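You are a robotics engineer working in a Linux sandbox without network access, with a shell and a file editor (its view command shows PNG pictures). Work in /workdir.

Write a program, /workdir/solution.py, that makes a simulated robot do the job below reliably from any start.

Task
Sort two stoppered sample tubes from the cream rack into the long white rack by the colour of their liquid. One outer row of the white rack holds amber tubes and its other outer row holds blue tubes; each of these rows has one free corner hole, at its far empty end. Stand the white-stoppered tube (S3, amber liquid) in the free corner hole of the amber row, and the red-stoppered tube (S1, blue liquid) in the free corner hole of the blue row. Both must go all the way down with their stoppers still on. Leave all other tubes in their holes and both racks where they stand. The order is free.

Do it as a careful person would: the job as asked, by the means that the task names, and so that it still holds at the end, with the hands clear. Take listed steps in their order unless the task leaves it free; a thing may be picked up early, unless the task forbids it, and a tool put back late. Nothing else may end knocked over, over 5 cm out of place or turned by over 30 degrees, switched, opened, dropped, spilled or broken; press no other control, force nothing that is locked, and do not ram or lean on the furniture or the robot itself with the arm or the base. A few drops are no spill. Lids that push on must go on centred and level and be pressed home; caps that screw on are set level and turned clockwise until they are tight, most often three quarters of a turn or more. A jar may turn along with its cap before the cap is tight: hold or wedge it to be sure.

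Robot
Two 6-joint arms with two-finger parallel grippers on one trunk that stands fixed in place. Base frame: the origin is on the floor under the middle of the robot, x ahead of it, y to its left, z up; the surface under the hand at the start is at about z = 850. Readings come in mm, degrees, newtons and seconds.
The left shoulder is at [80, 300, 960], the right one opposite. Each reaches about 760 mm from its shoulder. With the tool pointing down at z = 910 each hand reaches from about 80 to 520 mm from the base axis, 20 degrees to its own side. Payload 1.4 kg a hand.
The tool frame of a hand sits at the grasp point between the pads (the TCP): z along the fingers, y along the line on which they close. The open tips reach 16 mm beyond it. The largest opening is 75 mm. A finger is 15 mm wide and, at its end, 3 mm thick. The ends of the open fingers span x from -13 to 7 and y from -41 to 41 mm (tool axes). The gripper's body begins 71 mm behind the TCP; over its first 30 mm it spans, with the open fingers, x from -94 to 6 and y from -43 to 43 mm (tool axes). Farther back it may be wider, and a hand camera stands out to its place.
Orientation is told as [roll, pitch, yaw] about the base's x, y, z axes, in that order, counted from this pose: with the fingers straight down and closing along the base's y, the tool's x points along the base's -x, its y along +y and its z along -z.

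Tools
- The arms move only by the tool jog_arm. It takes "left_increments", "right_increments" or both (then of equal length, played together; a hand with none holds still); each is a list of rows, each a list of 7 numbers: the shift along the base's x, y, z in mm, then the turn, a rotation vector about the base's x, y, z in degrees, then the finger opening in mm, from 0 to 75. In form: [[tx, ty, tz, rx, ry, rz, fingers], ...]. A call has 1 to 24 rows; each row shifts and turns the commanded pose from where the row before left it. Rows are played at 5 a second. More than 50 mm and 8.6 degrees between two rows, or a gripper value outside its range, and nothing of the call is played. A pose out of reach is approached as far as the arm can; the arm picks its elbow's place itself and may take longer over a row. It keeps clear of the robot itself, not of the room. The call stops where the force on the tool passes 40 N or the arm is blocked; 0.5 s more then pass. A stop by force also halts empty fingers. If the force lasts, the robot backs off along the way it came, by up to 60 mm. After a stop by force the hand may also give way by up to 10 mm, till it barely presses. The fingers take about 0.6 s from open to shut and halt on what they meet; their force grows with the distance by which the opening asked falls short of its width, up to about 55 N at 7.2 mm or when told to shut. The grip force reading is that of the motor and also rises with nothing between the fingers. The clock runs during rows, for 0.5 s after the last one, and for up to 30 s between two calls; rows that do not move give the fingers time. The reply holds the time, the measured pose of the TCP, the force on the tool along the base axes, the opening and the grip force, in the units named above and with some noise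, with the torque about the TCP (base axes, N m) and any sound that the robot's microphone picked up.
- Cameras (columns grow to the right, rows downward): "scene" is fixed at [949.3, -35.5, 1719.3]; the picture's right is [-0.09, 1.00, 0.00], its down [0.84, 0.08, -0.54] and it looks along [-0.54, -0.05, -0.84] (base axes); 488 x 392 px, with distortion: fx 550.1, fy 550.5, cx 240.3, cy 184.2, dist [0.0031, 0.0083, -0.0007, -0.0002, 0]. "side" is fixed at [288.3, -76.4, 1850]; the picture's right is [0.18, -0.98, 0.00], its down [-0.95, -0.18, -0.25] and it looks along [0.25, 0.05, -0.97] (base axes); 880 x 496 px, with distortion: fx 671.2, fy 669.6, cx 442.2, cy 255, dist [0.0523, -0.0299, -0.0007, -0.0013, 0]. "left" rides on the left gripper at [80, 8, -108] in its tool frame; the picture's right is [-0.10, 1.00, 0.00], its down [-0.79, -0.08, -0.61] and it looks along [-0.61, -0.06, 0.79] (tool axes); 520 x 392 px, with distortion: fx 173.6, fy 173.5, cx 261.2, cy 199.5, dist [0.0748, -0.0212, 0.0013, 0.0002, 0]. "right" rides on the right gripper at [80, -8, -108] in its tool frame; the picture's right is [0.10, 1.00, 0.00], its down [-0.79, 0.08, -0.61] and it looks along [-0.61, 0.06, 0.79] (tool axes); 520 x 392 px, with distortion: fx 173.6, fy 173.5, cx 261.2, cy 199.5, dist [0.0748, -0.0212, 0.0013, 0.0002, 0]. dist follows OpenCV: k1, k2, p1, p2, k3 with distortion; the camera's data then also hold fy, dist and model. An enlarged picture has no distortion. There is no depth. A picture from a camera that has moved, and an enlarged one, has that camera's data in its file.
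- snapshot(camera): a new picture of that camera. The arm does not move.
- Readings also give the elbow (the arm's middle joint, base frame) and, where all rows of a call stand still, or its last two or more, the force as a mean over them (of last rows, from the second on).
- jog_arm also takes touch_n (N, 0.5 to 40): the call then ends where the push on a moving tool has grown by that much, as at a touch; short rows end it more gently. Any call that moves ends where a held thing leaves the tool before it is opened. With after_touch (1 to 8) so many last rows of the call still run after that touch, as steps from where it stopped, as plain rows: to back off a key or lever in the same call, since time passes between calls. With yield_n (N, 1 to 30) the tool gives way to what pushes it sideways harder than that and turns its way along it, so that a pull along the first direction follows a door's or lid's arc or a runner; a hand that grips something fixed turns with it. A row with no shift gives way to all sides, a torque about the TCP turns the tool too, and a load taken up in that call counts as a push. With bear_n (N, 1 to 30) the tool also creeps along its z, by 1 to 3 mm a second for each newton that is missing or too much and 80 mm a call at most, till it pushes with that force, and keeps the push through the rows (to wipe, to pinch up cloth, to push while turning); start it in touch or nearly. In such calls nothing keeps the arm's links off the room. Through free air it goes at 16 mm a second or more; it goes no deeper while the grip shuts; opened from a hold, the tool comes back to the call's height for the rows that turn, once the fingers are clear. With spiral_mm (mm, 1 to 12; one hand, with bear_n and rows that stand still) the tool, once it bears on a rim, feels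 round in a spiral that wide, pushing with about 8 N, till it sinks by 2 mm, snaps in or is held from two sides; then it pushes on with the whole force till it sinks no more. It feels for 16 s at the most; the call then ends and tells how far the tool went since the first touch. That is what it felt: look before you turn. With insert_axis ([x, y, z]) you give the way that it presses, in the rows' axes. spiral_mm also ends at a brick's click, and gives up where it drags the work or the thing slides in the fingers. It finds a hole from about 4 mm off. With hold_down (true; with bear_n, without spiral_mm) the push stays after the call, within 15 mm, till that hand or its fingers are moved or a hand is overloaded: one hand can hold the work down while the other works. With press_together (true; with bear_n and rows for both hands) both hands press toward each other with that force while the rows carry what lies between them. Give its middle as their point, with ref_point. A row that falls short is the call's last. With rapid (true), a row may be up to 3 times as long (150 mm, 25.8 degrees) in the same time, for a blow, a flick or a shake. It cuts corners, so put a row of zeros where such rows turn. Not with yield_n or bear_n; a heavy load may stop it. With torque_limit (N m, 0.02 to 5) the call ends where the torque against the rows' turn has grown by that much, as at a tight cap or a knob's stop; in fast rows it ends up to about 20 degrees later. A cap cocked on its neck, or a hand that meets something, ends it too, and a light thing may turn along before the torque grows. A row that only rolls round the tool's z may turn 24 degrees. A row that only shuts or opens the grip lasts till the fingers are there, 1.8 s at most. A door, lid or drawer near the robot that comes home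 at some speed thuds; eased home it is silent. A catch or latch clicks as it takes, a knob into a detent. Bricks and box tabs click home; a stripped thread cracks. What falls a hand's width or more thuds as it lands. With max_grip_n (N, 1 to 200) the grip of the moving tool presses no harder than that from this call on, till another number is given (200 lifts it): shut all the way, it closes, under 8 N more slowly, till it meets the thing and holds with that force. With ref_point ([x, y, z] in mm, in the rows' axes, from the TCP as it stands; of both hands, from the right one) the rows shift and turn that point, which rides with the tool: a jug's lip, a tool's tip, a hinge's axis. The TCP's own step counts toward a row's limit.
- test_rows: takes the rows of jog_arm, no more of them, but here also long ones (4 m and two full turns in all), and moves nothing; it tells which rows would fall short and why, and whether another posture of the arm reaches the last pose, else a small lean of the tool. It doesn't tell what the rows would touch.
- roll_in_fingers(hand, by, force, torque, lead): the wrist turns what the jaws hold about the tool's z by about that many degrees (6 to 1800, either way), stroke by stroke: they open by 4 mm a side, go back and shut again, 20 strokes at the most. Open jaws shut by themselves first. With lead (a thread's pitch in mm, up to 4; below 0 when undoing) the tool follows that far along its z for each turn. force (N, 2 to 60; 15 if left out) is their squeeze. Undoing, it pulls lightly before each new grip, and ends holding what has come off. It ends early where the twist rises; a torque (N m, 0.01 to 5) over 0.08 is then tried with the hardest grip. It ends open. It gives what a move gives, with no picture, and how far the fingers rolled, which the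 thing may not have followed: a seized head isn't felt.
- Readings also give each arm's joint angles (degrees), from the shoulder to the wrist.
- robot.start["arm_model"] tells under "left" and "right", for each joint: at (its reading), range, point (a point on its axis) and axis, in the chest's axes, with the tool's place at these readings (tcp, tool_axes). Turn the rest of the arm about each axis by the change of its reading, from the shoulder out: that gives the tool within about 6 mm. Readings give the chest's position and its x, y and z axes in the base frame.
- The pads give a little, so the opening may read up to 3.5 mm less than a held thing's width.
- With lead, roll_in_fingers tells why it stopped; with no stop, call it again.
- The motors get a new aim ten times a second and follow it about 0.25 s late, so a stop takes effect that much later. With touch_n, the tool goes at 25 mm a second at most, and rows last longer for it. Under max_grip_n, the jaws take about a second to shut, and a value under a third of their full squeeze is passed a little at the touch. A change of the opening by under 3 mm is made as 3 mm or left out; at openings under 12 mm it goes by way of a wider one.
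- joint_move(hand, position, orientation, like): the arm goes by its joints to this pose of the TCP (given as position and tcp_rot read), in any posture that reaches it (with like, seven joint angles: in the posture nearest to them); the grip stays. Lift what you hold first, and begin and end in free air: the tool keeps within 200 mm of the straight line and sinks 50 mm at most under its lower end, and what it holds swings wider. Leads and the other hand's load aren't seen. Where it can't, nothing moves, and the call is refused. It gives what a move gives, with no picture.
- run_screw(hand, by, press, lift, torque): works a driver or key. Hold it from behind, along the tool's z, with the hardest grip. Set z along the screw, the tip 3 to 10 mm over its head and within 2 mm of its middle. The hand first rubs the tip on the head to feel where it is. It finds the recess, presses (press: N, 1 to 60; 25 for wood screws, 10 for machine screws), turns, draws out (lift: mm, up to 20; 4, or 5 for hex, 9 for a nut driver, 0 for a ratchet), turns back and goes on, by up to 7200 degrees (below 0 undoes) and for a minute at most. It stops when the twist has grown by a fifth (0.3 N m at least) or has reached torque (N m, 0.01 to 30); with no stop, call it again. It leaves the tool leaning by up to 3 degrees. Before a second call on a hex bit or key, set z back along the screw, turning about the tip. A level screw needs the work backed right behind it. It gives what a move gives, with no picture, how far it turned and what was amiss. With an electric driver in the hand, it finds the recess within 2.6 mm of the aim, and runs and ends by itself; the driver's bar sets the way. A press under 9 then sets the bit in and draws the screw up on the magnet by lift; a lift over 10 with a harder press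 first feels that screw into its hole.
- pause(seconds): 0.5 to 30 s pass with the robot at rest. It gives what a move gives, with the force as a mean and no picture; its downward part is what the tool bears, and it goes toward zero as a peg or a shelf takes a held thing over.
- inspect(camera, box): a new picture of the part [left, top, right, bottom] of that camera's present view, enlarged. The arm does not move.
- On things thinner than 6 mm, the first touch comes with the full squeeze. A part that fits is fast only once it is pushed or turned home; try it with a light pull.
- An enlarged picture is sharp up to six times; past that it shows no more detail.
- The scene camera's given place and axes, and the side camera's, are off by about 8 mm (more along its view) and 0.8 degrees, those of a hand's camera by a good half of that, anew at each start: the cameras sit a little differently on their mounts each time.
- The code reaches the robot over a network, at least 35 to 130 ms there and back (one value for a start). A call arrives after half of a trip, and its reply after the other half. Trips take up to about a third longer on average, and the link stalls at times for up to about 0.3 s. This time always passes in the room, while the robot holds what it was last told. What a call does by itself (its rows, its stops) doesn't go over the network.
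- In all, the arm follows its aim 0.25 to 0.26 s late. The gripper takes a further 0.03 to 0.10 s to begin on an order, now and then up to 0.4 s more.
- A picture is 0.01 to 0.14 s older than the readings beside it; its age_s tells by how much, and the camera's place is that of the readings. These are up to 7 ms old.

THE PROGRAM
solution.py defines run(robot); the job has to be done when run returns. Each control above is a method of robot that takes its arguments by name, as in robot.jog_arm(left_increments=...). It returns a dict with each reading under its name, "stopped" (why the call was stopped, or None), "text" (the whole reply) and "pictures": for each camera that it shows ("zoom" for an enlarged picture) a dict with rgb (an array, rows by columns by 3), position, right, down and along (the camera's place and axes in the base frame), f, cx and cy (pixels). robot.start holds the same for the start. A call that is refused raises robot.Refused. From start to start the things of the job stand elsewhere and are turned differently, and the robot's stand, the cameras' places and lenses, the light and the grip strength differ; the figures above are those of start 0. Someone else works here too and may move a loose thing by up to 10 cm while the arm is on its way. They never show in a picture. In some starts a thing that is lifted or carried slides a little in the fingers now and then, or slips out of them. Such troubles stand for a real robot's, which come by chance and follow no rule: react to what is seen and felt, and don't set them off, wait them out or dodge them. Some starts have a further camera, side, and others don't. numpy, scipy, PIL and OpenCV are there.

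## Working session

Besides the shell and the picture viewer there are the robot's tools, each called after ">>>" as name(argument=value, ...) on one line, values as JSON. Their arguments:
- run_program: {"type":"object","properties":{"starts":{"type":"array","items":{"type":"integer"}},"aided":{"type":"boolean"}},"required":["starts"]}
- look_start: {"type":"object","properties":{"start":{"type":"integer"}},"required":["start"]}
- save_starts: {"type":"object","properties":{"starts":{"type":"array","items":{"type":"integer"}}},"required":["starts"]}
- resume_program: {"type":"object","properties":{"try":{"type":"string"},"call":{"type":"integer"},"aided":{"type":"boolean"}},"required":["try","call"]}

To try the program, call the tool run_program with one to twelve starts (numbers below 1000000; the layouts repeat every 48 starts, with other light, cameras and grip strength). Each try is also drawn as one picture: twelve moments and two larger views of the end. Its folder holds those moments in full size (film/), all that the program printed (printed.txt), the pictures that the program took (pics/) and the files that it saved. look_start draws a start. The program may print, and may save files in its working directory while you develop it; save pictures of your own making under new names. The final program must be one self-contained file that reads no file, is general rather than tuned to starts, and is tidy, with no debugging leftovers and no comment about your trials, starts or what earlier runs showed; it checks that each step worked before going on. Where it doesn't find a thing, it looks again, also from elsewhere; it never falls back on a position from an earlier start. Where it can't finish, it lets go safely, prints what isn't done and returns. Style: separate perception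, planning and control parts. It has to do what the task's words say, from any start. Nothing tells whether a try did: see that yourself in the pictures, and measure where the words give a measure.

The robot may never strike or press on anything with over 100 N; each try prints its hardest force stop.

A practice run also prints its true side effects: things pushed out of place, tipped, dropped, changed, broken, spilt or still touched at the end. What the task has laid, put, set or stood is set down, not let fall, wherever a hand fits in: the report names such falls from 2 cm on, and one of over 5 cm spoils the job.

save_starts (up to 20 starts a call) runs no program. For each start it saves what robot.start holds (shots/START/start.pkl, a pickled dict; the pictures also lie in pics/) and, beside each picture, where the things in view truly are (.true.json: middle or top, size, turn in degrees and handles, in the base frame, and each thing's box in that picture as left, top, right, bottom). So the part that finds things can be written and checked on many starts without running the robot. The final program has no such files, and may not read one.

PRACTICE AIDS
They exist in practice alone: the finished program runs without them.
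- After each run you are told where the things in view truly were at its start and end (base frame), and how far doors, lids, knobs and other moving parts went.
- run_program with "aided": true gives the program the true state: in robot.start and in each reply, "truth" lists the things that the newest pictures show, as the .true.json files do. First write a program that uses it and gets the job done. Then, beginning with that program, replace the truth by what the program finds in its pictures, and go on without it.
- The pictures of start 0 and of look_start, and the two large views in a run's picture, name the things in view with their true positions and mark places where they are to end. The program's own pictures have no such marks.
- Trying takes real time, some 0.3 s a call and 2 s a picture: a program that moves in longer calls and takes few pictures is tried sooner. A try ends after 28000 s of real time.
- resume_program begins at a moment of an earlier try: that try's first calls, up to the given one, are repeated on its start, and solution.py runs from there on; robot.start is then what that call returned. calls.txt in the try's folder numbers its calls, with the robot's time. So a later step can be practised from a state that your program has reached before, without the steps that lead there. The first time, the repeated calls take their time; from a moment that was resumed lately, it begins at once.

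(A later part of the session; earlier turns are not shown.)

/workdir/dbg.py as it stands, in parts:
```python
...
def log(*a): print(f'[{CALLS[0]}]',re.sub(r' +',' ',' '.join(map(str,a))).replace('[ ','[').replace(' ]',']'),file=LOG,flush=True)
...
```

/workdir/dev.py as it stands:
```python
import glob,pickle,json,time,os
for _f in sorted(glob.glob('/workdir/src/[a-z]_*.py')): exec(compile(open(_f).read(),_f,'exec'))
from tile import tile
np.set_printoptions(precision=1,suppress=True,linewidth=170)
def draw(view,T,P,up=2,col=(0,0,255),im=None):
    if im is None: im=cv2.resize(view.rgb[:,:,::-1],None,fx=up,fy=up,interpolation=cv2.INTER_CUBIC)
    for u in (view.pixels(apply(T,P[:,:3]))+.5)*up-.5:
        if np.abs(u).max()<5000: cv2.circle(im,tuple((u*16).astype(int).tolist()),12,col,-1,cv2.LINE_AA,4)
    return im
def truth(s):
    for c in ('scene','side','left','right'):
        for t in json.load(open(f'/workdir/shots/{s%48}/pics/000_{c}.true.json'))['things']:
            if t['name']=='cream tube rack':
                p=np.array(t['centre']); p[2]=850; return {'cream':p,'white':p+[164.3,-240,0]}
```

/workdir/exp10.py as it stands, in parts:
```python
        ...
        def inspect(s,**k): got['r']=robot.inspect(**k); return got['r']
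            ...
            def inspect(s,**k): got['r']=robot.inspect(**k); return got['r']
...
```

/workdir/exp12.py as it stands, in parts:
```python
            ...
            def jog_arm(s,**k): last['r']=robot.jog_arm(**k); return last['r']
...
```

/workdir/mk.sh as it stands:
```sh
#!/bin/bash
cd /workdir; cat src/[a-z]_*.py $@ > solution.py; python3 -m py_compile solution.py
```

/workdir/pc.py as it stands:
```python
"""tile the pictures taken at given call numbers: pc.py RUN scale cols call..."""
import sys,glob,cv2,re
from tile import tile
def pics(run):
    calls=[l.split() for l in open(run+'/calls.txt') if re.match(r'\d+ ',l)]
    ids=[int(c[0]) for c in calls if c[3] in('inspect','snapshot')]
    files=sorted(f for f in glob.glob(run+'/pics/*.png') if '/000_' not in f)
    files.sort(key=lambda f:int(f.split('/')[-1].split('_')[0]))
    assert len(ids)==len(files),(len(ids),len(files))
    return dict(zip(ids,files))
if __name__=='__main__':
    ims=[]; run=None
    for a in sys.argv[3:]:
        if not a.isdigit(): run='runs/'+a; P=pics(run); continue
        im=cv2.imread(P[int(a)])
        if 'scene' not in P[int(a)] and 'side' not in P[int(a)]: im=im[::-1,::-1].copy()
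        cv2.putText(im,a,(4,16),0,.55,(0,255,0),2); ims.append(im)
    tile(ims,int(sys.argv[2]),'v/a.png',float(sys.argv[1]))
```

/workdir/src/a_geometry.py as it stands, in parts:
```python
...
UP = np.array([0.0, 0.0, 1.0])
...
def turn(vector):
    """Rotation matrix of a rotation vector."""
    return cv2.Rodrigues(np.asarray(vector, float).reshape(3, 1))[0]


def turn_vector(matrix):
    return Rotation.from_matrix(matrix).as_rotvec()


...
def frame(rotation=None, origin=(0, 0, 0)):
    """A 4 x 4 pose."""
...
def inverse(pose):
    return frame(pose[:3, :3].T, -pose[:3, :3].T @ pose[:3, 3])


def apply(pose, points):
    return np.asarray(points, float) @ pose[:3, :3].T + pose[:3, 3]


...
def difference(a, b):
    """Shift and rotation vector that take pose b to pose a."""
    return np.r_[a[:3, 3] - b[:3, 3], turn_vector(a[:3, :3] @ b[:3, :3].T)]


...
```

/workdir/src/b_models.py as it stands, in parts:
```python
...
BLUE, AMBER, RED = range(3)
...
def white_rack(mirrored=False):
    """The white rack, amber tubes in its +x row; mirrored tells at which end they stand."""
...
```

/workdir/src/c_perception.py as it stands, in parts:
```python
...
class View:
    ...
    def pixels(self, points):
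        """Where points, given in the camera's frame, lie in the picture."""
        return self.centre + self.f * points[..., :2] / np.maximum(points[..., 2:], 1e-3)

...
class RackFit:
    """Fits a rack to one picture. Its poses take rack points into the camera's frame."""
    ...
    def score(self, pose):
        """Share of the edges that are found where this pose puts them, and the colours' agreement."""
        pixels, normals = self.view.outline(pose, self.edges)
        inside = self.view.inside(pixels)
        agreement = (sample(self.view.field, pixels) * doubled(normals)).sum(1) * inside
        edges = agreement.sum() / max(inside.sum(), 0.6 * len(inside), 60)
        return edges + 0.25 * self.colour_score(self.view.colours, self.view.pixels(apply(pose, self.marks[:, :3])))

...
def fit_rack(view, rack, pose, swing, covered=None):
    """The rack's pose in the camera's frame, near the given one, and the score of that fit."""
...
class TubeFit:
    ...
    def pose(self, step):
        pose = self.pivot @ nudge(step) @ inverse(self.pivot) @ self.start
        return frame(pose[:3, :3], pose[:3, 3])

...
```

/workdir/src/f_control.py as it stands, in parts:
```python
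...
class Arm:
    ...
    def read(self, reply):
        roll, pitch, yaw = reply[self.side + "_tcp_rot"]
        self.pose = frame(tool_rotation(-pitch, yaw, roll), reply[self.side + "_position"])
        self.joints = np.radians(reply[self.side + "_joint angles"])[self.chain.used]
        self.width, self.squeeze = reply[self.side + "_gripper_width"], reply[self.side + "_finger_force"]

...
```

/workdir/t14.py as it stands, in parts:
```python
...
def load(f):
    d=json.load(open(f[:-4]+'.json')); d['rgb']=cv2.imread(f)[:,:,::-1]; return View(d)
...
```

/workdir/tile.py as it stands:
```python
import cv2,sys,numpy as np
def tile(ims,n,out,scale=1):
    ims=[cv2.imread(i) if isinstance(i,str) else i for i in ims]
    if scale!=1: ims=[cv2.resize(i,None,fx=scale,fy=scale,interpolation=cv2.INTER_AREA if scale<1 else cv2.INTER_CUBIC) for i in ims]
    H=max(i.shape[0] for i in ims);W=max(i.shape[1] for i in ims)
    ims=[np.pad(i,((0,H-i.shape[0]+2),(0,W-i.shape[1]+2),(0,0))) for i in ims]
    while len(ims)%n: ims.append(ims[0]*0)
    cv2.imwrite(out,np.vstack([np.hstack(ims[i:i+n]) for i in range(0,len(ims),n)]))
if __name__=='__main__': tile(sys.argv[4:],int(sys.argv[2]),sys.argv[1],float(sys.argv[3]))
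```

View /workdir/v/a.png

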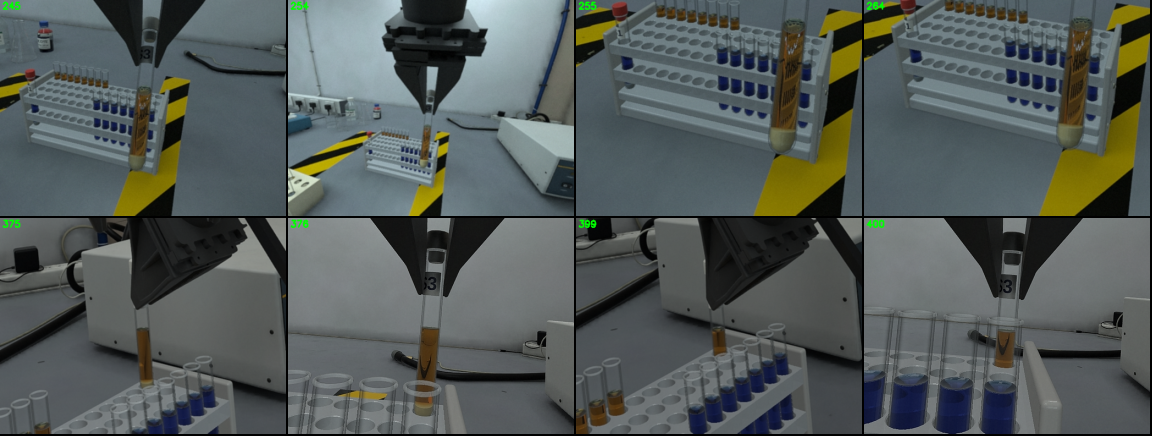

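```bash
cd /workdir && sed -n '/standing/,$p' runs/041_start4/log.txt | grep -E "place \[|>> hover|] M " | head -14 | sed -e 's/ lead.*spare/ sp/' | cut -c1-150
```

```text
[149] r cream [0.85, 0.88] grip pt [-65.1 200.9 128.9] pitch 42.1 sp 99 place [450.1 61.9 852.] tilt [-1.1 0.5 0.]
[178] r white [0.82, 0.96] tip [45.6 -361. 110.3] lean [34. 0.1] sp 14 place [611.2 -177.4 849.6] tilt [0.3 0.6 0.]
[182] l white [0.72, 1.05] grip pt [75.1 -108.9 283.4] pitch 51.5 sp 30 place [606. -185.3 865.8] tilt [0.8 5. 0.]
[193] >> hover
[200] M -6.0 g dz -5.1 z 17.8 off [-0.3 -1.1] g [-0.6 -0.7] aim [0 0] in [-9.2 -6.9 84.2] sp 110 [84. 88.]
[204] M -6.0 g dz -5.0 z 12.3 off [-1.1 0.6] g [-0.9 0.9] aim [0 0] in [-8.9 -6.7 84.3] sp 111 [83. 76.]
[208] M -5.4 g dz -6.0 z 6.2 off [-0.1 0.6] g [0.2 0.8] aim [0 0] in [-9. -6.7 84.3] sp 113 [82. 79.]
[212] M -3.0 g dz -4.0 z 2.4 off [0.2 1.] g [0.3 1.1] aim [0 0] in [-9. -6.8 84.2] sp 116 [81. 83.]
[216] M -3.6 g dz -1.4 z 0.8 off [0.6 -0.1] g [0.8 -0.1] aim [0. 0.] in [-9.2 -6.9 84.2] sp 117 [80. 81.]
[220] M -2.9 g dz -3.3 z -2.4 off [1.1 1.5] g [1. 1.6] aim [0. 0.] in [-9.2 -6.9 84.2] sp 120 [81. 85.]
[224] M 0.0 g dz 0.8 z -2.4 off [0.9 0.7] g [0.9 0.7] aim [0. 0.] in [-9.1 -6.9 84.2] sp 120 [82. 84.]
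[228] M 0.0 g dz 1.7 z -0.7 off [0.8 1.3] g [0.5 1.4] aim [0. 0.] in [-9.2 -7. 84.1] sp 120 [81. 77.]
[232] M -2.2 g dz -3.7 z -3.5 off [0.3 1.] g [0.1 1.1] aim [0. 0.] in [-9.4 -7.1 84.1] sp 122 [81. 87.]
[236] M 0.0 g dz 0.3 z -3.5 off [0.2 0.7] g [-0. 0.6] aim [0. 0.] in [-9.3 -7. 84.1] sp 122 [81. 86.]
```

```bash
cd /workdir && cat > t46.py <<'E'
from t14 import *
white=white_rack(); P=pics('runs/041_start4')
v=load(P[182]); cam=frame(turn(np.radians((0.8,5,0)))@v.pose[:3,:3],v.pose[:3,3])
guess=inverse(cam)@frame(None,(606,-185.3,865.8))
hole=white.goals[AMBER]; print(hole)
ims=[]
p0,sc=fit_rack(v,white,guess,0.04); print(sc)
for c in (182,194,199,219,239,275,315,375):
    v=load(P[c]); p,sc=fit_rack(v,white,p0,0.0)
    H=np.r_[hole,103]
    print(c,round(sc,2),'hole px shift mm',(v.pixels(apply(p,H))-v.pixels(apply(p0,H)))/(v.f/370), 'cam',v.pose[:3,3], v.f/370)
    if c in(199,275,375):
        f=RackFit(v,white,p0); im=draw(v,p0,f.edges,3)
        u=(v.pixels(apply(p0,H))*3).astype(int); ims.append(np.clip(im[max(u[1]-300,0):u[1]+120,u[0]-180:u[0]+180]*1.5,0,255).astype('uint8')[::-1,::-1])
tile(ims,3,'v/a.png')
E
python3 t46.py
```

```text
(np.float64(32.25), np.float64(-105.91000000000001))
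1.0245352724217036
182 1.02 hole px shift mm [-0.  0.] cam [ 314.1   50.5 1163.5] 1.1727027027027026
194 1.03 hole px shift mm [0.3 0.5] cam [ 314.1   50.5 1163.3] 1.2540540540540541
199 0.47 hole px shift mm [0.5 0.5] cam [ 314.1   50.5 1163.2] 2.826756756756757
219 0.68 hole px shift mm [0.8 0.9] cam [ 314.3   50.4 1162.8] 2.832162162162162
239 0.72 hole px shift mm [1.1 1.2] cam [ 314.2   50.3 1162.7] 2.8294594594594598
275 0.74 hole px shift mm [1.4 1.6] cam [ 314.2   50.3 1162.5] 2.832162162162162
315 0.75 hole px shift mm [1.7 2. ] cam [ 314.2   50.3 1162.5] 2.8294594594594598
375 0.29 hole px shift mm [-0.9  2. ] cam [ 314.2   50.3 1162.3] 2.832162162162162
```

View /workdir/v/a.png

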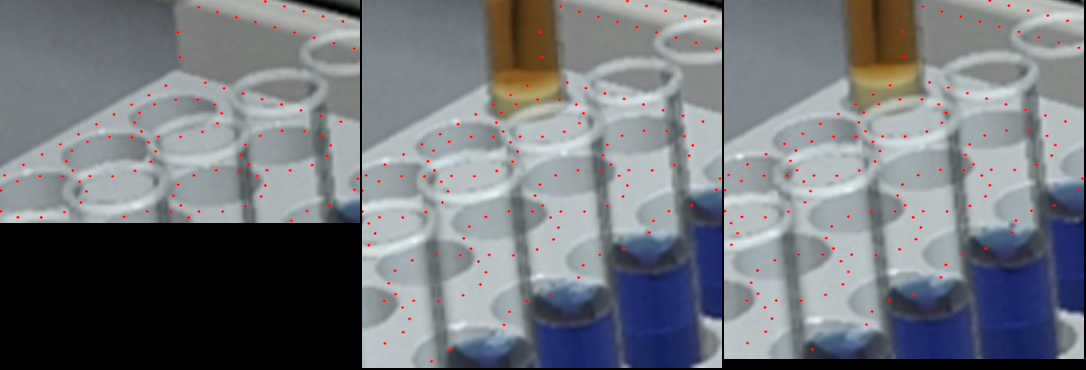

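```bash
cd /workdir && grep -E "white .*place \[|search side white" runs/041_start0/log.txt | sed -e 's/ lead.*spare/ sp/' | cut -c1-170 | head -12; cat > t47.py <<'E'
from t14 import *
white=white_rack(); P=pics('runs/041_start0')
ims=[]
v=load(P[254]); guess=inverse(v.pose)@frame(turn(np.radians(.6)*UP),(658,-136.5,850))
ims.append(draw(v,guess,RackFit(v,white,guess).edges,2)[::-1,::-1][300:700,250:750])
for sw in (0.12,0.2,0.3):
    p,sc=fit_rack(v,white,guess,sw); print(sw,sc,(v.pose@p)[:3,3],np.degrees(turn_vector((v.pose@p)[:3,:3])))
    if sw==0.2: p2=p; ims.append(draw(v,p,RackFit(v,white,p).edges,2)[::-1,::-1][300:700,250:750])
v=load(P[255])
for sw in (0.0,0.03,0.08):
    p,sc=fit_rack(v,white,p2,sw); print(sw,sc,(v.pose@p)[:3,3],np.degrees(turn_vector((v.pose@p)[:3,:3])))
tile(ims,2,'v/a.png')
E
python3 t47.py
```

```text
[12] search side white None (array([658.1, -136.5, 848.3]), array([0.2, 0.6, 0.6]))
[56] l white [0.4, 0.83] tip [-73.7 -72.6 130.7] lean [28.4 -16.1] sp 9 place [673.2 -127.5 845.8] tilt [-1. -0.9 0.]
[59] r white [0.7, 1.0] grip pt [-134. -260.3 267.4] pitch 52.9 sp 65 place [663.8 -155.7 835.9] tilt [-2.1 -4.6 0.]
[194] l white [0.59, 0.96] grip pt [-119.9 -11.6 171.1] pitch 43.6 sp 14 place [671.3 -132.5 846.5] tilt [-0.4 -1. 0.]
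[237] search side white None (array([658. , -136.5, 848.4]), array([0.2, 0.6, 0.6]))
[240] r white [0.56, 0.31, 0.92] tip [-3.5 -383.5 123.9] lean [32.4 3.5] sp -3 place [659.7 -151.2 837.5] tilt [-2.3 -5.2 0.]
[244] l white [0.71, 1.01] grip pt [81.4 -131.5 284.6] pitch 52.4 sp 11 place [670.1 -125.3 844.3] tilt [-0. -1.2 0.]
[252] search side white None (array([658. , -136.5, 848.4]), array([0.2, 0.6, 0.6]))
[261] search side white None (array([658. , -136.5, 848.4]), array([0.2, 0.6, 0.6]))
[270] search side white None (array([658. , -136.5, 848.4]), array([0.2, 0.6, 0.6]))
0.12 0.5941690950040219 [ 624.7 -141.1  805.3] [ 1.7  7.5 -3. ]
0.2 0.5941690950040219 [ 624.7 -141.1  805.3] [ 1.7  7.5 -3. ]
0.3 0.5975340417609882 [ 624.9 -141.   805.1] [ 1.7  7.5 -3. ]
0.0 0.025414893052749816 [ 630.6 -140.4  804.6] [ 1.7  6.2 -3.4]
0.03 0.1394239697992979 [ 639.9 -146.5  807. ] [-0.   4.6 -4.6]
0.08 0.33250972810777196 [ 662.1 -137.6  809.4] [ 1.9  0.8 -3.1]
```

View /workdir/v/a.png

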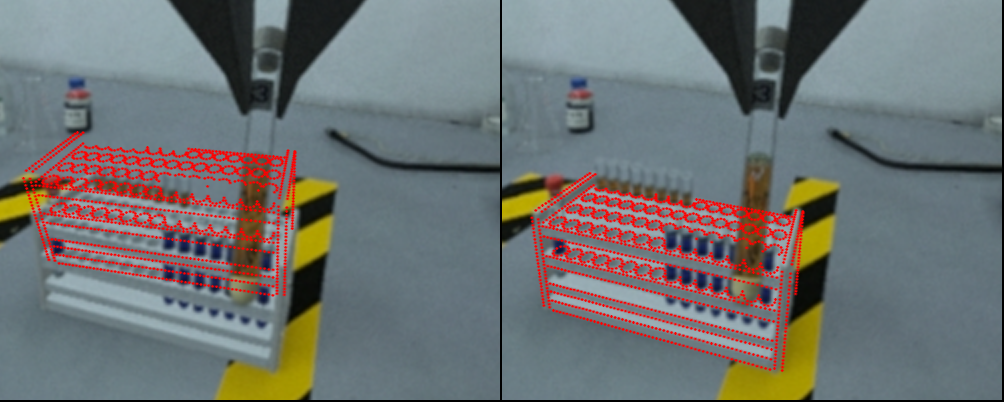

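```bash
cd /workdir && cat > t47.py <<'E'
from t14 import *
white=white_rack(); P=pics('runs/041_start0')
ims=[]
v=load(P[254]); guess=inverse(v.pose)@frame(turn(np.radians(.6)*UP),(658,-136.5,850))
p2,sc=fit_rack(v,white,guess,0.2)
v=load(P[255]); ims.append(draw(v,p2,RackFit(v,white,p2).edges,1)[::-1,::-1])
cam=frame(turn(np.radians((-2.3,-5.2,0)))@v.pose[:3,:3],v.pose[:3,3]); 
best=[]
for g in (p2,inverse(cam)@frame(None,(659.7,-151.2,837.5))):
  for sw in (0.03,0.08,0.15):
    t=time.time();p,sc=fit_rack(v,white,g,sw); print(sw,round(sc,2),(v.pose@p)[:3,3],np.degrees(turn_vector((v.pose@p)[:3,:3])),round(time.time()-t,1)); best.append((sc,p))
p=max(best,key=lambda b:b[0])[1]
ims.append(draw(v,p,RackFit(v,white,p).edges,1)[::-1,::-1])
w=load(P[254]); print(RackFit(w,white,p).score(p), v.f, w.f, v.centre,w.centre, v.pose[:3,3],w.pose[:3,3])
tile(ims,2,'v/a.png')
E
python3 t47.py
```

```text
0.03 0.14 [ 639.9 -146.5  807. ] [-0.   4.6 -4.6] 0.1
0.08 0.33 [ 662.1 -137.6  809.4] [ 1.9  0.8 -3.1] 0.3
0.15 0.89 [ 659.7 -138.1  841.4] [ 2.2  3.3 -3. ] 0.9
0.03 0.24 [ 637.  -137.8  826.5] [ 4.   4.7 -0.5] 0.1
0.08 0.89 [ 659.7 -138.1  841.4] [ 2.2  3.3 -3. ] 0.3
0.15 0.89 [ 659.7 -138.1  841.4] [ 2.2  3.3 -3. ] 0.9
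0.08814016379246468 550.7 173.6 [107.5 463.6] [261.2 199.5] [ 388.3 -283.4 1162.5] [ 385.7 -283.6 1164.3]
```

View /workdir/v/a.png

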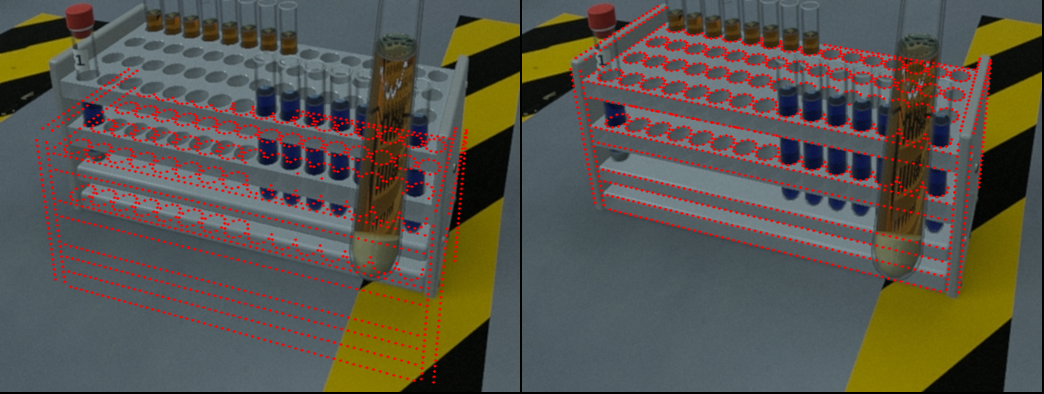

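```bash
cd /workdir && cat > t48.py <<'E'
from t14 import *
for run in sorted(glob.glob('runs/041_*')):
    P=pics(run); out=[]
    def pose(c):
        d=json.load(open(P[c][:-4]+'.json')); return frame(np.c_[d['right'],d['down'],d['along']],d['position'])
    for c in P:
        if c+1 in P:
            a,b=pose(c),pose(c+1); d=difference(a,b)
            if np.linalg.norm(d[:3])<30 and (np.linalg.norm(d[:3])>0.7 or np.linalg.norm(d[3:])>0.004): out.append(f'{c}:{np.linalg.norm(d[:3]):.1f}mm/{np.degrees(np.linalg.norm(d[3:])):.1f}')
    print(run[5:],*out)
E
python3 t48.py; grep -h "TEXT" runs/041_*/log.txt | cut -c1-210 | sort | uniq | head; python3 -c "
import pickle;s=pickle.load(open('/workdir/shots/0/start.pkl','rb'));print(s['arm_model']['right']['range'],s['arm_model']['right']['at'])"
```

```text
041_start0 230:1.9mm/0.4 239:7.1mm/0.3 254:3.2mm/0.5 263:5.1mm/0.2 272:2.8mm/0.6
041_start1 55:2.1mm/0.3
041_start2
041_start3 14:0.8mm/0.1 357:1.5mm/0.3
041_start4
041_start6 66:0.9mm/0.1 267:0.9mm/0.0
041_start8 229:0.9mm/0.1
041_start9 201:1.1mm/0.1
[253] TEXT right hand out of reach, approached as far as the arm can: row 10 (row 10: joint 4 at its end (1 is at the shoulder); short by 8.0 mm and 0.0 degrees)
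[51] TEXT heard: pop
[[-148.0, 173.0], [-88.0, 118.0], [0.0, 0.0], [2.0, 175.0], [-88.0, 88.0], [2.0, 178.0], [-118.0, 118.0]] [0.25, 26.86, 0.0, 93.41, 60.57, 90.46, -0.27]
```

```bash
cd /workdir && python3 pc.py 0.65 3 041_start6 41 46 48 50 && ls runs/041_start6/film | head -20; sed -n 44,53p runs/041_start6/calls.txt
```

```text
00_0s.png
01_23s.png
02_51s.png
03_69s.png
04_89s.png
05_117s.png
06_148s.png
07_176s.png
08_208s.png
09_245s.png
10_307s.png
11_352s.png
44 65.5 s inspect
45 69.2 s jog_arm
46 69.3 s inspect
47 71.4 s jog_arm
48 71.5 s inspect
49 73.6 s jog_arm
50 73.7 s inspect
51 76.3 s jog_arm
52 77.6 s jog_arm
53 83.0 s jog_arm
```

View /workdir/v/a.png

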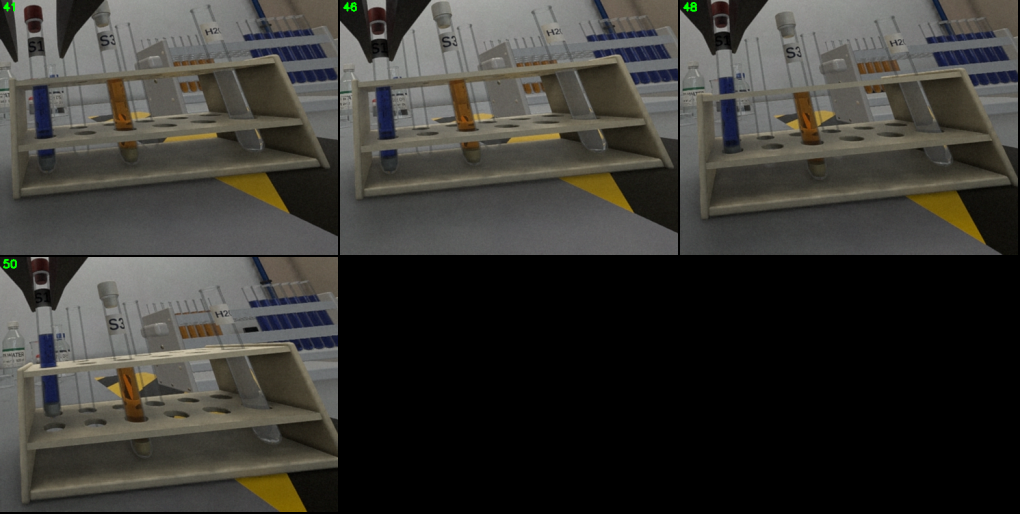

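```bash
cd /workdir && ls -d runs/*_start6 runs/*_start7; grep -l "left the" runs/*/log.txt runs/*/printed.txt 2>/dev/null; grep -h -B4 -A1 "left the tool" runs/020_start7/log.txt | cut -c1-160 | head -12; python3 - <<'E'
import cv2
from tile import tile
ims=[cv2.imread(f'/workdir/runs/041_start6/film/{n}.png') for n in ('03_69s','04_89s')]
print(ims[0].shape); tile(ims,2,'/workdir/v/a.png',0.8)
E
```

```text
runs/020_start7
runs/021_start7
runs/022_start7
runs/032_start6
runs/032_start7
runs/041_start6
runs/020_start7/log.txt
runs/041_start6/log.txt
runs/020_start7/printed.txt
runs/041_start6/printed.txt
[31] l cream [0.84] grip pt [0.3 -0.2 74.8] pitch 69.8 lead [0.2 -0.9 -4.9] w 29.9 spare 323 
[33] l cream [0.85] grip pt [0.3 -0.2 73.2] pitch 69.8 lead [-0.1 -1.2 -4.7] w 29.9 spare 324 
[34] grip 11.6
[35] l cream [0.86] grip pt [0.3 -1. 73.1] pitch 69.8 lead [-0.3 -0.7 -4.6] w 11.6 spare 324 
[37] STOPPED stopped in row 3 (left hand): the held thing left the tool; the commanded pose is now the measured one
[37] TROUBLE the left arm was stopped: stopped in row 3 (left hand): the held thing left the tool; the commanded pose is now the measured one None
[41] search side cream [0.9] (array([448.9, 394.2, 859.6]), array([0.4, -0.3, 0.7]))
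(400, 640, 3)
```

View /workdir/v/a.png

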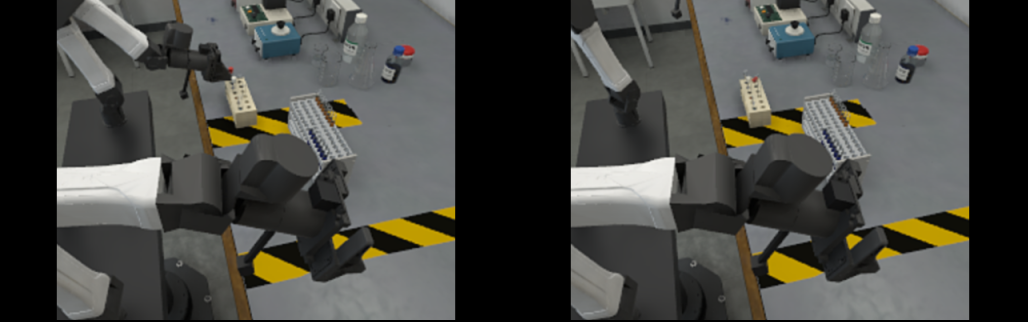

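```bash
cd /workdir && cat > x_lift.py <<'E'


def run(robot):
    np.set_printoptions(precision=1,suppress=True)
    out=open('log.txt','w')
    r=robot.pause(seconds=0.5)
    for i in range(9):
        r=robot.jog_arm(left_increments=[[0,0,1.1,0,0,0,0]]*2,yield_n=30)
        print(i,r['left_position'],r['left_wrist_force'],r['left_gripper_width'],r['left_finger_force'],r['stopped'],[l for l in r['text'].splitlines() if 'heard' in l],file=out,flush=True)
        robot.inspect(camera='left',box=[170,100,350,340])
        if r['stopped']: break
E
./mk.sh x_lift.py
```

```text
(no output)
```

>>> resume_program(try="041_start6", call=50)

```text
start 6: the program ran to its end; ended at 85 s after 19 calls; force stops 0; side effects: sample is still touched; sample/cap is still touched; picture: runs/042_start6/film.png
truly, at the start (base frame, mm): sample tube middle [437.0, 277.0, 905.0], turned -90.0 degrees; white rack back row hole 15 top [647.0, -83.0, 887.0], turned -90.0 degrees; sample tube middle [437.0, 329.0, 905.0], turned -90.0 degrees; white rack front row hole 1 top [581.0, 129.0, 887.0], turned -90.0 degrees; cream tube rack middle [450.0, 263.0, 881.0], turned -90.0 degrees; tube stopper middle [437.0, 277.0, 957.0], turned -90.0 degrees; tube stopper middle [437.0, 329.0, 957.0], turned -90.0 degrees; glass test tube middle [462.0, 302.0, 905.0], turned -90.0 degrees; glass test tube middle [462.0, 251.0, 905.0], turned -90.0 degrees; blank tube middle [437.0, 199.0, 905.0], turned -90.0 degrees; glass test tube middle [583.0, -83.0, 937.0], turned -90.0 degrees; glass test tube middle [583.0, -68.0, 937.0], turned -90.0 degrees; glass test tube middle [583.0, -53.0, 937.0], turned -90.0 degrees; glass test tube middle [583.0, -38.0, 937.0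], turned -90.0 degrees; glass test tube middle [582.0, -22.0, 937.0], turned -90.0 degrees; glass test tube middle [582.0, -7.0, 937.0], turned -90.0 degrees
truly, at the end (base frame, mm): sample tube middle [437.0, 277.0, 905.0], turned -90.0 degrees; white rack back row hole 15 top [647.0, -83.0, 887.0], turned -90.0 degrees; sample tube middle [438.0, 329.0, 932.0], turned -104.0 degrees; white rack front row hole 1 top [581.0, 129.0, 887.0], turned -90.0 degrees; tube stopper middle [441.0, 329.0, 983.0], turned -104.0 degrees; tube stopper middle [436.0, 278.0, 957.0], turned -90.0 degrees; glass test tube middle [463.0, 303.0, 905.0], turned -90.0 degrees; glass test tube middle [462.0, 251.0, 905.0], turned -90.0 degrees; cream tube rack middle [450.0, 264.0, 881.0], turned -90.0 degrees; blank tube middle [437.0, 199.0, 905.0], turned -90.0 degrees; vortex mixer speed dial middle [578.0, 548.0, 883.0], turned to 0.0 degrees (shut 0.0, open 140.0); glass test tube middle [647.0, 130.0, 937.0], turned -90.0 degrees; glass test tube middle [647.0, 115.0, 937.0], turned -90.0 degrees; glass test tube middle [647.0, 100.0, 937.0], turned -90.0 degrees; vortex mixer mode dial middle [578.0, 603.0, 883.0], turned to 50.0 degrees (shut 0.0, open 100.0); glass test tube middle [647.0, 84.0, 937.0], turned -90.0 degrees
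truly, parts that move: vortex mixer speed dial turns from 0 (shut) to 140 (open) degrees: 0 at the start, 0 to 0 on the way, 0 at the end; vortex mixer mode dial turns from 0 (shut) to 100 (open) degrees: 50 at the start, 50 to 50 on the way, 50 at the end; vortex mixer cup slides from 0 (shut) to 3 (open) mm: -0 at the start, -0 to -0 on the way, -0 at the end; colorimeter filter dial turns from 0 (shut) to 110 (open) degrees: 0 at the start, 0 to 0 on the way, 0 at the end; colorimeter power switch turns from -9 (shut) to 9 (open) degrees: -9 at the start, -9 to -9 on the way, -9 at the end; colorimeter read button slides from 0 (shut) to 2 (open) mm: -0 at the start, -0 to -0 on the way, -0 at the end
```

```bash
cd /workdir && cat runs/042_start6/log.txt; ls runs/042_start6/pics | head -30 | tr '\n' ' '; python3 - <<'E'
import cv2,glob
from tile import tile
fs=sorted(f for f in glob.glob('/workdir/runs/042_start6/pics/*zoom*.png'))
ims=[cv2.convertScaleAbs(cv2.imread(f)[::-1,::-1][:, 160:360],alpha=1.5) for f in fs[-9::2]]
tile(ims,5,'/workdir/v/a.png',1)
E
```

```text
0 [422.7, 329.5, 968.8] [1.0, -1.4, -4.5] 12.0 4.5 None []
1 [422.6, 328.7, 970.2] [1.1, 0.4, -3.2] 12.0 4.8 None []
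2 [422.2, 329.6, 972.3] [1.0, -1.2, -4.5] 12.0 4.8 None []
3 [423.4, 329.5, 975.9] [-0.5, -0.2, -3.6] 11.4 5.5 None []
4 [422.9, 328.7, 977.0] [0.9, 0.3, -2.7] 11.4 5.5 None []
5 [422.5, 329.2, 978.8] [0.0, -0.1, -2.3] 11.4 5.7 None []
6 [422.4, 328.9, 981.4] [-0.2, 0.6, -3.0] 11.4 5.8 None []
7 [422.5, 328.6, 983.2] [2.2, 0.8, -3.1] 11.4 5.6 None []
8 [422.6, 328.8, 984.8] [0.4, 0.3, -2.8] 11.4 5.6 None []
061_zoom.json 061_zoom.png 065_zoom.json 065_zoom.png 067_zoom.json 067_zoom.png 069_zoom.json 069_zoom.png 071_zoom.json 071_zoom.png 074_zoom.json 074_zoom.png 076_zoom.json 076_zoom.png 078_zoom.json 078_zoom.png 080_zoom.json 080_zoom.png 082_zoom.json 082_zoom.png 
```

View /workdir/v/a.png

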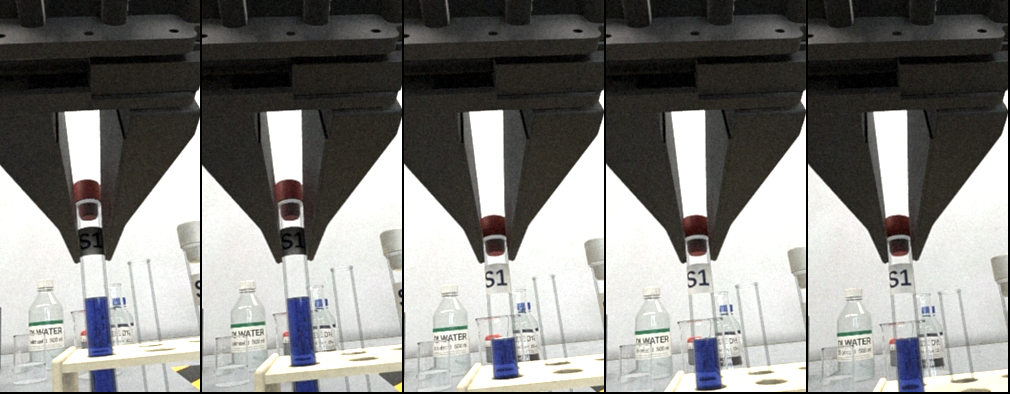

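```bash
cd /workdir && grep -E "contents|grip [0-9]|TROUB|plan" runs/020_start7/log.txt | cut -c1-190 | head -14; for r in 021_start7 022_start7 032_start7 032_start6; do echo $r; grep -E "\] C |GRIP|grip [0-9]|TROUB" runs/$r/log.txt | cut -c1-120 | head -7; done
```

```text
[15] contents [[-13.0, -65.0], [-13.0, 13.0], [-13.0, 65.0], [13.0, -13.0], [13.0, 39.0]] {0: [-13.0, 65.0], 1: [-13.0, 13.0]}
[15] plan left (4, 70, 0, 0)
[15] plan right None
[19] plan left (4, 70, 0, 0)
[34] grip 11.6
[37] TROUBLE the left arm was stopped: stopped in row 3 (left hand): the held thing left the tool; the commanded pose is now the measured one None
[43] plan left (4, 70, 0, 0)
[43] plan right None
[47] plan left (4, 70, 0, 0)
[60] grip 0.0
[67] grip 0.0
[69] TROUBLE the fingers don't close on the glass None
[75] plan left (4, 70, 0, 0)
[75] plan right None
021_start7
[34] grip 11.2
022_start7
[34] grip 11.2
032_start7
[42] grip 14.0 11.2
032_start6
[40] grip 14.0 11.4
[177] grip 14.0 11.4
[311] TROUBLE S3 (amber, white stopper) isn't seen all the way down in its hole None
[335] TROUBLE a sample isn't seen in either rack None
[359] TROUBLE a sample isn't seen in either rack None
[383] TROUBLE a sample isn't seen in either rack None
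[407] TROUBLE a sample isn't seen in either rack None
```

```bash
cd /workdir && python3 - <<'E'
import re,glob
for f in sorted(glob.glob('runs/*/log.txt')):
    s=open(f).read(); out=[]; n=0
    for m in re.finditer(r'>> place\n(.*)',s):
        n+=1
        t=re.search(r'moved tip \[([^\]]*)\]',m.group(1))
        if t: out.append(t.group(1))
    if out: print(f[5:-8],' | '.join(out[:4]))
E
```

```text
020_start0 -0.7 0.4 0. | -0.9 -0.2 0.1 | -0.2 -0.1 0.1
020_start13 1.7 -0.1 0.3 | 2.8 0. 0.1 | 0.1 -0. 0.1 | 1.7 -0.4 0.2
020_start2 2.2 -0.9 0.3 | 7.6 -0.2 -6.5 | 4.7 -0.3 -0.6
021_start0 -0.9 0.9 -0.2
021_start12 3.3 -0.2 0.3
021_start13 1.7 -0.2 0.4 | 0.9 0.2 0.3
021_start17 -0. 1.4 -8.2 | -2.2 -0.3 -3. | 2.7 0.5 0.3
021_start2 2.8 -0.3 0.3
021_start26 2.1 0.5 0.3
021_start36 -0.3 -0.3 -0.
021_start4 1.6 0.7 0.4 | -0.4 0.3 0.
021_start7 2. 0.1 0.1
021_start9 -0.4 0.1 0.1
022_start0 -0.6 0.1 0.1
022_start12 3.7 0.6 0.2
022_start26 1.4 1.3 0.4
022_start4 -0.1 0.8 -0.1
022_start7 1.9 -0.2 0.1
022_start9 1.7 -0.6 0.3
023_start0 -1.2 1.1 0.2
023_start12 3.2 0.1 0.4
023_start26 2.4 1.4 0.5
023_start29 2.2 -0.8 0.2
023_start30 1. 0.6 0.5
023_start4 1.9 1.7 0.4
025_start0 -1. 1. 0.1
025_start12 3.4 0.1 0.3
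025_start26 2.4 0.7 0.5
025_start4 2.1 0.5 0.4
026_start0 -1. 1.4 0.2
026_start12 3.1 0.8 0.4
026_start26 1.5 1.5 0.4 | 1.8 1. 0.4
026_start4 1.6 0.6 0.4 | 1.6 0.4 0.2
032_start0 3.2 -0.4 0.2
032_start1 3.5 -1.2 0.2 | 1.8 1.9 0.1 | 0.9 0.1 0.1 | 0.9 -0.1 0.1
032_start10 -0.6 0.8 0. | 2.9 1.5 0.5
032_start12 2.7 0.6 0.2 | 1.9 0.4 0.4 | -0.3 -0.4 0.
032_start13 1.9 -0.3 0.3 | 1.9 -0.6 0.2
032_start2 6.5 -1.3 -0.3 | 0.1 0.5 -0.1
032_start3 -0.5 0.1 -0.1 | 0.5 0.4 0.2
032_start30 2.2 0.2 0.5 | 1.5 0.8 0.6
032_start6 2.4 0.5 0.2 | 3.1 0.2 -0.7
032_start7 1.8 -0.2 0.3
032_start8 3.6 -0.1 0.8 | -0.4 -0.1 0.
032_start9 1.9 -0.7 0.4
037_start1 4.1 -1.4 0.3 | 3. 0.2 0. | 5.2 0.4 0.5 | 6.8 -0.7 0.4
037_start3 2.6 0. 0.2 | 4.5 -0.1 0.3 | -0.4 0.3 0.2 | 2.7 -0.3 -0.5
037_start8 2.8 -0.5 0.4 | 1.4 -0.1 0.2 | 1.2 -0.3 0.4 | 3.1 -0.8 0.5
037_start9 0.3 0.3 0.4 | 0.7 -0.1 -0. | 1.9 -0.4 0.6 | 0.3 0. -0.
040_start1 3.1 -0.6 0.3 | 1.2 0.9 0.4 | 2.2 0.4 0. | 3.6 0.5 0.2
040_start3 0.4 -0.5 -0. | 0.4 -0.4 0.4 | 3.6 -0. 0.3 | 1.1 -0.1 0.2
040_start8 3.3 0.8 0.3 | 2.7 -0.2 0.2 | 0.2 -0.6 -0.1 | 4.2 0.2 0.
040_start9 1.7 -0.6 0.4 | 1. -0.4 -0.1 | 4.5 -0.4 1.1 | 17.6 -1.7 3.6
041_start0 3.7 -0.3 0.6 | 1.4 0.3 0.3
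041_start1 3.1 -1. 0.4 | -0.2 0.4 0.3
041_start2 2.7 -1.3 0.2 | 0.7 0.1 -0.2
041_start3 2.9 -0.1 0.3 | 1. 0.4 0.3
041_start4 2.4 -0.8 0.1 | 1.6 -0.1 0.3 | 3.2 0. 0.2 | 2.8 -0. 0.1
041_start6 2.3 0. -11.4
041_start8 2.4 0.2 0.5 | 2.5 0.3 0.4
041_start9 1.6 -0.9 0.4 | 2.2 0.1 0.6
```

```bash
cd /workdir && sed -n '/^\[9[5-9]\]/,/>> align/p' runs/041_start6/log.txt | grep -E "GRIP|\] C |tube|>>|white" | sed -e 's/ lead.*spare/ sp/' | cut -c1-110; grep -A12 -m1 ">> draw_out\|grip 1" runs/021_start17/log.txt | cut -c1-120 | head -8
```

```text
[95] GRIP 11.4 19.3
[102] GRIP 11.7 6.2
[103] >> draw_out
[105] C 11.0 g dz 10.0 z -45.2 off [-0.2 -0.2] g [0.2 0.2] aim [0 0] in [-8. -6.7 83.3] sp 43 [13.]
[107] C 11.0 g dz 10.4 z -34.7 off [0. 0.2] g [-0.1 0.2] aim [0 0] in [-8. -6.7 83.3] sp 42 [13.]
[109] C 11.0 g dz 10.5 z -24.0 off [0.2 0.7] g [-0.1 0.4] aim [0 0] in [-8. -6.7 83.3] sp 40 [13.]
[111] C 11.0 g dz 11.6 z -12.4 off [-0.3 0.1] g [-0.2 0.2] aim [0 0] in [-8. -6.7 83.3] sp 35 [13.]
[113] C 11.0 g dz 12.6 z 0.2 off [0.4 1.2] g [0.1 0.9] aim [0 0] in [-8. -6.7 83.3] sp 31 [13.]
[115] C 11.0 g dz 9.5 z 9.9 off [-0.5 -0.2] g [-0.6 -0.2] aim [0 0] in [-8. -6.7 83.3] sp 29 [13.]
[118] r white [0.62, 0.97] tip [26.9 -426.4 109.] lean [32.1 11.2] sp 13 place [617.6 18.1 852.2] tilt [-2.7 0
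[122] l white [0.81, 1.04] grip pt [181. -187.1 284.9] pitch 52.5 sp 26 place [611.3 27. 855.3] tilt [1. 1.7 0
[122] >> place
[123]  tube [72.] 0.37 moved tip [2.3 0. -11.4] top [2.5 -0.2 -11.4]
[125]  tube [72. 77.] 0.5 moved tip [0. 0. 0.1] top [0.8 0.2 0.1]
[125] >> align
[32] grip 11.2
[33] r [0.85] grip pt [0.4 -0. 73.2] pitch 70.4 lead [0.2 -0.9 -5.8] w 11.2 spare 88
[33] << pick None
[33] >> draw_out
[35] r [0.84] tip [0.3 0.6 -55.] lean [-0.2 -0.3] lead [0.1 -0.6 4.4] w 11.2 spare 85
[37] r [0.82] tip [0.3 1.9 -54.5] lean [-1. -1.4] lead [2.9 -0.1 13.7] w 11.2 spare 83
[39] r [0.73] tip [-0.4 1.5 -45.1] lean [-0.9 -1.] lead [1.5 1.4 15.6] w 11.2 spare 82
[41] r [0.75] tip [-0.6 1.2 -32.7] lean [-0.4 -0.6] lead [1.5 1.2 14.2] w 11.2 spare 82
```

```bash
cd /workdir && cat > t45.py <<'E'
from t14 import *
from tile import tile
# t45.py RUN calls... : hand-camera zooms warped to one window round the fingers
run='runs/'+sys.argv[1]; P=pics(run); ims=[]
for c in sys.argv[2:]:
    v=load(P[int(c)]); s=380/v.f
    M=np.array([[s,0,75-s*v.centre[0]],[0,s,170-s*v.centre[1]]])
    im=cv2.warpAffine(v.rgb[:,:,::-1],M,(150,300))[::-1,::-1].copy()
    im=np.clip(im*1.5,0,255).astype('uint8')
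    cv2.putText(im,c,(4,16),0,.55,(0,255,0),2); ims.append(im)
tile(ims,len(ims),'v/a.png',1)
E
python3 t45.py 041_start6 103 105 107 109 111 113 123
```

```text
(no output)
```

View /workdir/v/a.png

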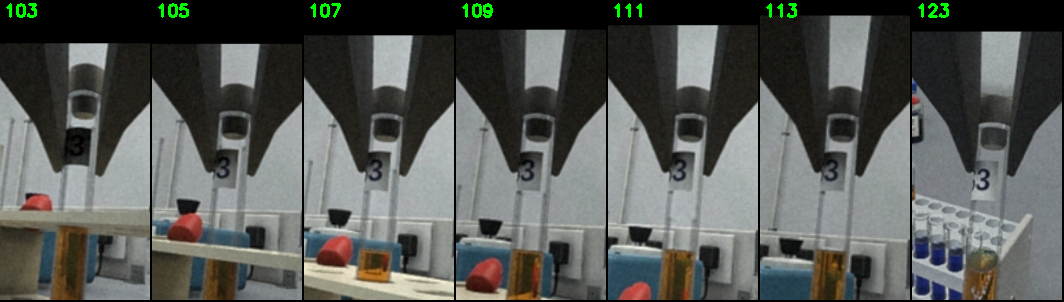

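```bash
cd /workdir && sed -n 99,104p runs/041_start6/calls.txt; cat > x_lift.py <<'E'


def run(robot):
    np.set_printoptions(precision=1,suppress=True)
    out=open('log.txt','w')
    S=SIDE
    def jog(rows,**k):
        r=robot.jog_arm(**{S+'_increments':rows},**k)
        print(r[S+'_position'],r[S+'_wrist_force'],r[S+'_gripper_width'],r[S+'_finger_force'],r['stopped'],[l for l in r['text'].splitlines() if 'heard' in l],file=out,flush=True)
        robot.inspect(camera=S,box=[170,100,350,340]); return r
    jog([[0,0,0,0,0,0,0]]*9,max_grip_n=GRIP)
    jog([[0,0,4,0,0,0,0]]*3,yield_n=30)
    for i in range(5):
        if jog([[0,0,2,0,0,0,0]]*4,yield_n=30)['stopped']: break
SIDE,GRIP='left',9
E
cat > vz.py <<'E'
import cv2,glob,sys
from tile import tile
fs=sorted(f for f in glob.glob(f'/workdir/runs/{sys.argv[1]}/pics/*zoom*.png'))[-int(sys.argv[2]):]
tile([cv2.convertScaleAbs(cv2.imread(f)[::-1,::-1][100:, 190:340],alpha=1.5) for f in fs],len(fs),'/workdir/v/a.png',1)
E
./mk.sh x_lift.py
```

```text
99 143.0 s inspect
100 144.2 s jog_arm
101 144.4 s inspect
102 148.2 s jog_arm
103 148.3 s inspect
104 150.9 s jog_arm
```

>>> resume_program(try="041_start6", call=44)

```text
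start 6: the program ran to its end; ended at 79 s after 14 calls; force stops 0; side effects: sample is still touched; picture: runs/043_start6/film.png
truly, at the start (base frame, mm): sample tube middle [437.0, 277.0, 905.0], turned -90.0 degrees; white rack back row hole 15 top [647.0, -83.0, 887.0], turned -90.0 degrees; sample tube middle [437.0, 329.0, 905.0], turned -90.0 degrees; white rack front row hole 1 top [581.0, 129.0, 887.0], turned -90.0 degrees; cream tube rack middle [450.0, 263.0, 881.0], turned -90.0 degrees; tube stopper middle [437.0, 277.0, 957.0], turned -90.0 degrees; tube stopper middle [437.0, 329.0, 957.0], turned -90.0 degrees; glass test tube middle [462.0, 302.0, 905.0], turned -90.0 degrees; glass test tube middle [462.0, 251.0, 905.0], turned -90.0 degrees; blank tube middle [437.0, 199.0, 905.0], turned -90.0 degrees; glass test tube middle [583.0, -83.0, 937.0], turned -90.0 degrees; glass test tube middle [583.0, -68.0, 937.0], turned -90.0 degrees; glass test tube middle [583.0, -53.0, 937.0], turned -90.0 degrees; glass test tube middle [583.0, -38.0, 937.0], turned -90.0 degrees; glass test tube middle [582.0, -22.0, 937.0], turned -90.0 degrees; glass test tube middle [582.0, -7.0, 937.0], turned -90.0 degrees
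truly, at the end (base frame, mm): sample tube middle [433.0, 277.0, 905.0], turned -89.0 degrees; white rack back row hole 15 top [647.0, -83.0, 887.0], turned -90.0 degrees; sample tube middle [434.0, 328.0, 947.0], turned -91.0 degrees; white rack front row hole 1 top [581.0, 129.0, 887.0], turned -90.0 degrees; tube stopper middle [435.0, 329.0, 999.0], turned -91.0 degrees; tube stopper middle [432.0, 278.0, 957.0], turned -89.0 degrees; glass test tube middle [459.0, 303.0, 905.0], turned -89.0 degrees; glass test tube middle [460.0, 252.0, 905.0], turned -89.0 degrees; cream tube rack middle [448.0, 264.0, 881.0], turned -89.0 degrees; blank tube middle [437.0, 198.0, 905.0], turned -89.0 degrees; vortex mixer speed dial middle [578.0, 548.0, 883.0], turned to 0.0 degrees (shut 0.0, open 140.0); glass test tube middle [647.0, 130.0, 937.0], turned -90.0 degrees; glass test tube middle [647.0, 115.0, 937.0], turned -90.0 degrees; glass test tube middle [647.0, 100.0, 937.0], turned -90.0 degrees; vortex mixer mode dial middle [578.0, 603.0, 883.0], turned to 50.0 degrees (shut 0.0, open 100.0); glass test tube middle [647.0, 84.0, 937.0], turned -90.0 degrees
truly, parts that move: vortex mixer speed dial turns from 0 (shut) to 140 (open) degrees: 0 at the start, 0 to 0 on the way, 0 at the end; vortex mixer mode dial turns from 0 (shut) to 100 (open) degrees: 50 at the start, 50 to 50 on the way, 50 at the end; vortex mixer cup slides from 0 (shut) to 3 (open) mm: -0 at the start, -0 to -0 on the way, -0 at the end; colorimeter filter dial turns from 0 (shut) to 110 (open) degrees: 0 at the start, 0 to 0 on the way, 0 at the end; colorimeter power switch turns from -9 (shut) to 9 (open) degrees: -9 at the start, -9 to -9 on the way, -9 at the end; colorimeter read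 button slides from 0 (shut) to 2 (open) mm: -0 at the start, -0 to -0 on the way, -0 at the end
```

```bash
cd /workdir && cat runs/043_start6/log.txt; python3 vz.py 043_start6 7
```

```text
[423.5, 328.3, 941.1] [0.8, 1.0, 1.0] 11.4 23.0 None []
[420.8, 328.1, 945.6] [0.3, 0.0, -3.8] 11.4 22.8 None []
[420.8, 328.5, 952.5] [-0.4, 0.2, -5.3] 11.4 22.6 None []
[420.8, 327.9, 960.5] [-0.1, 0.3, -3.4] 11.4 23.0 None []
[420.6, 328.0, 968.3] [0.5, 0.0, -3.0] 11.4 22.8 None []
[421.3, 328.1, 976.8] [0.2, 0.6, -2.8] 11.7 11.0 None []
[421.2, 328.0, 984.5] [0.7, 0.1, -2.4] 11.7 10.2 None []
```

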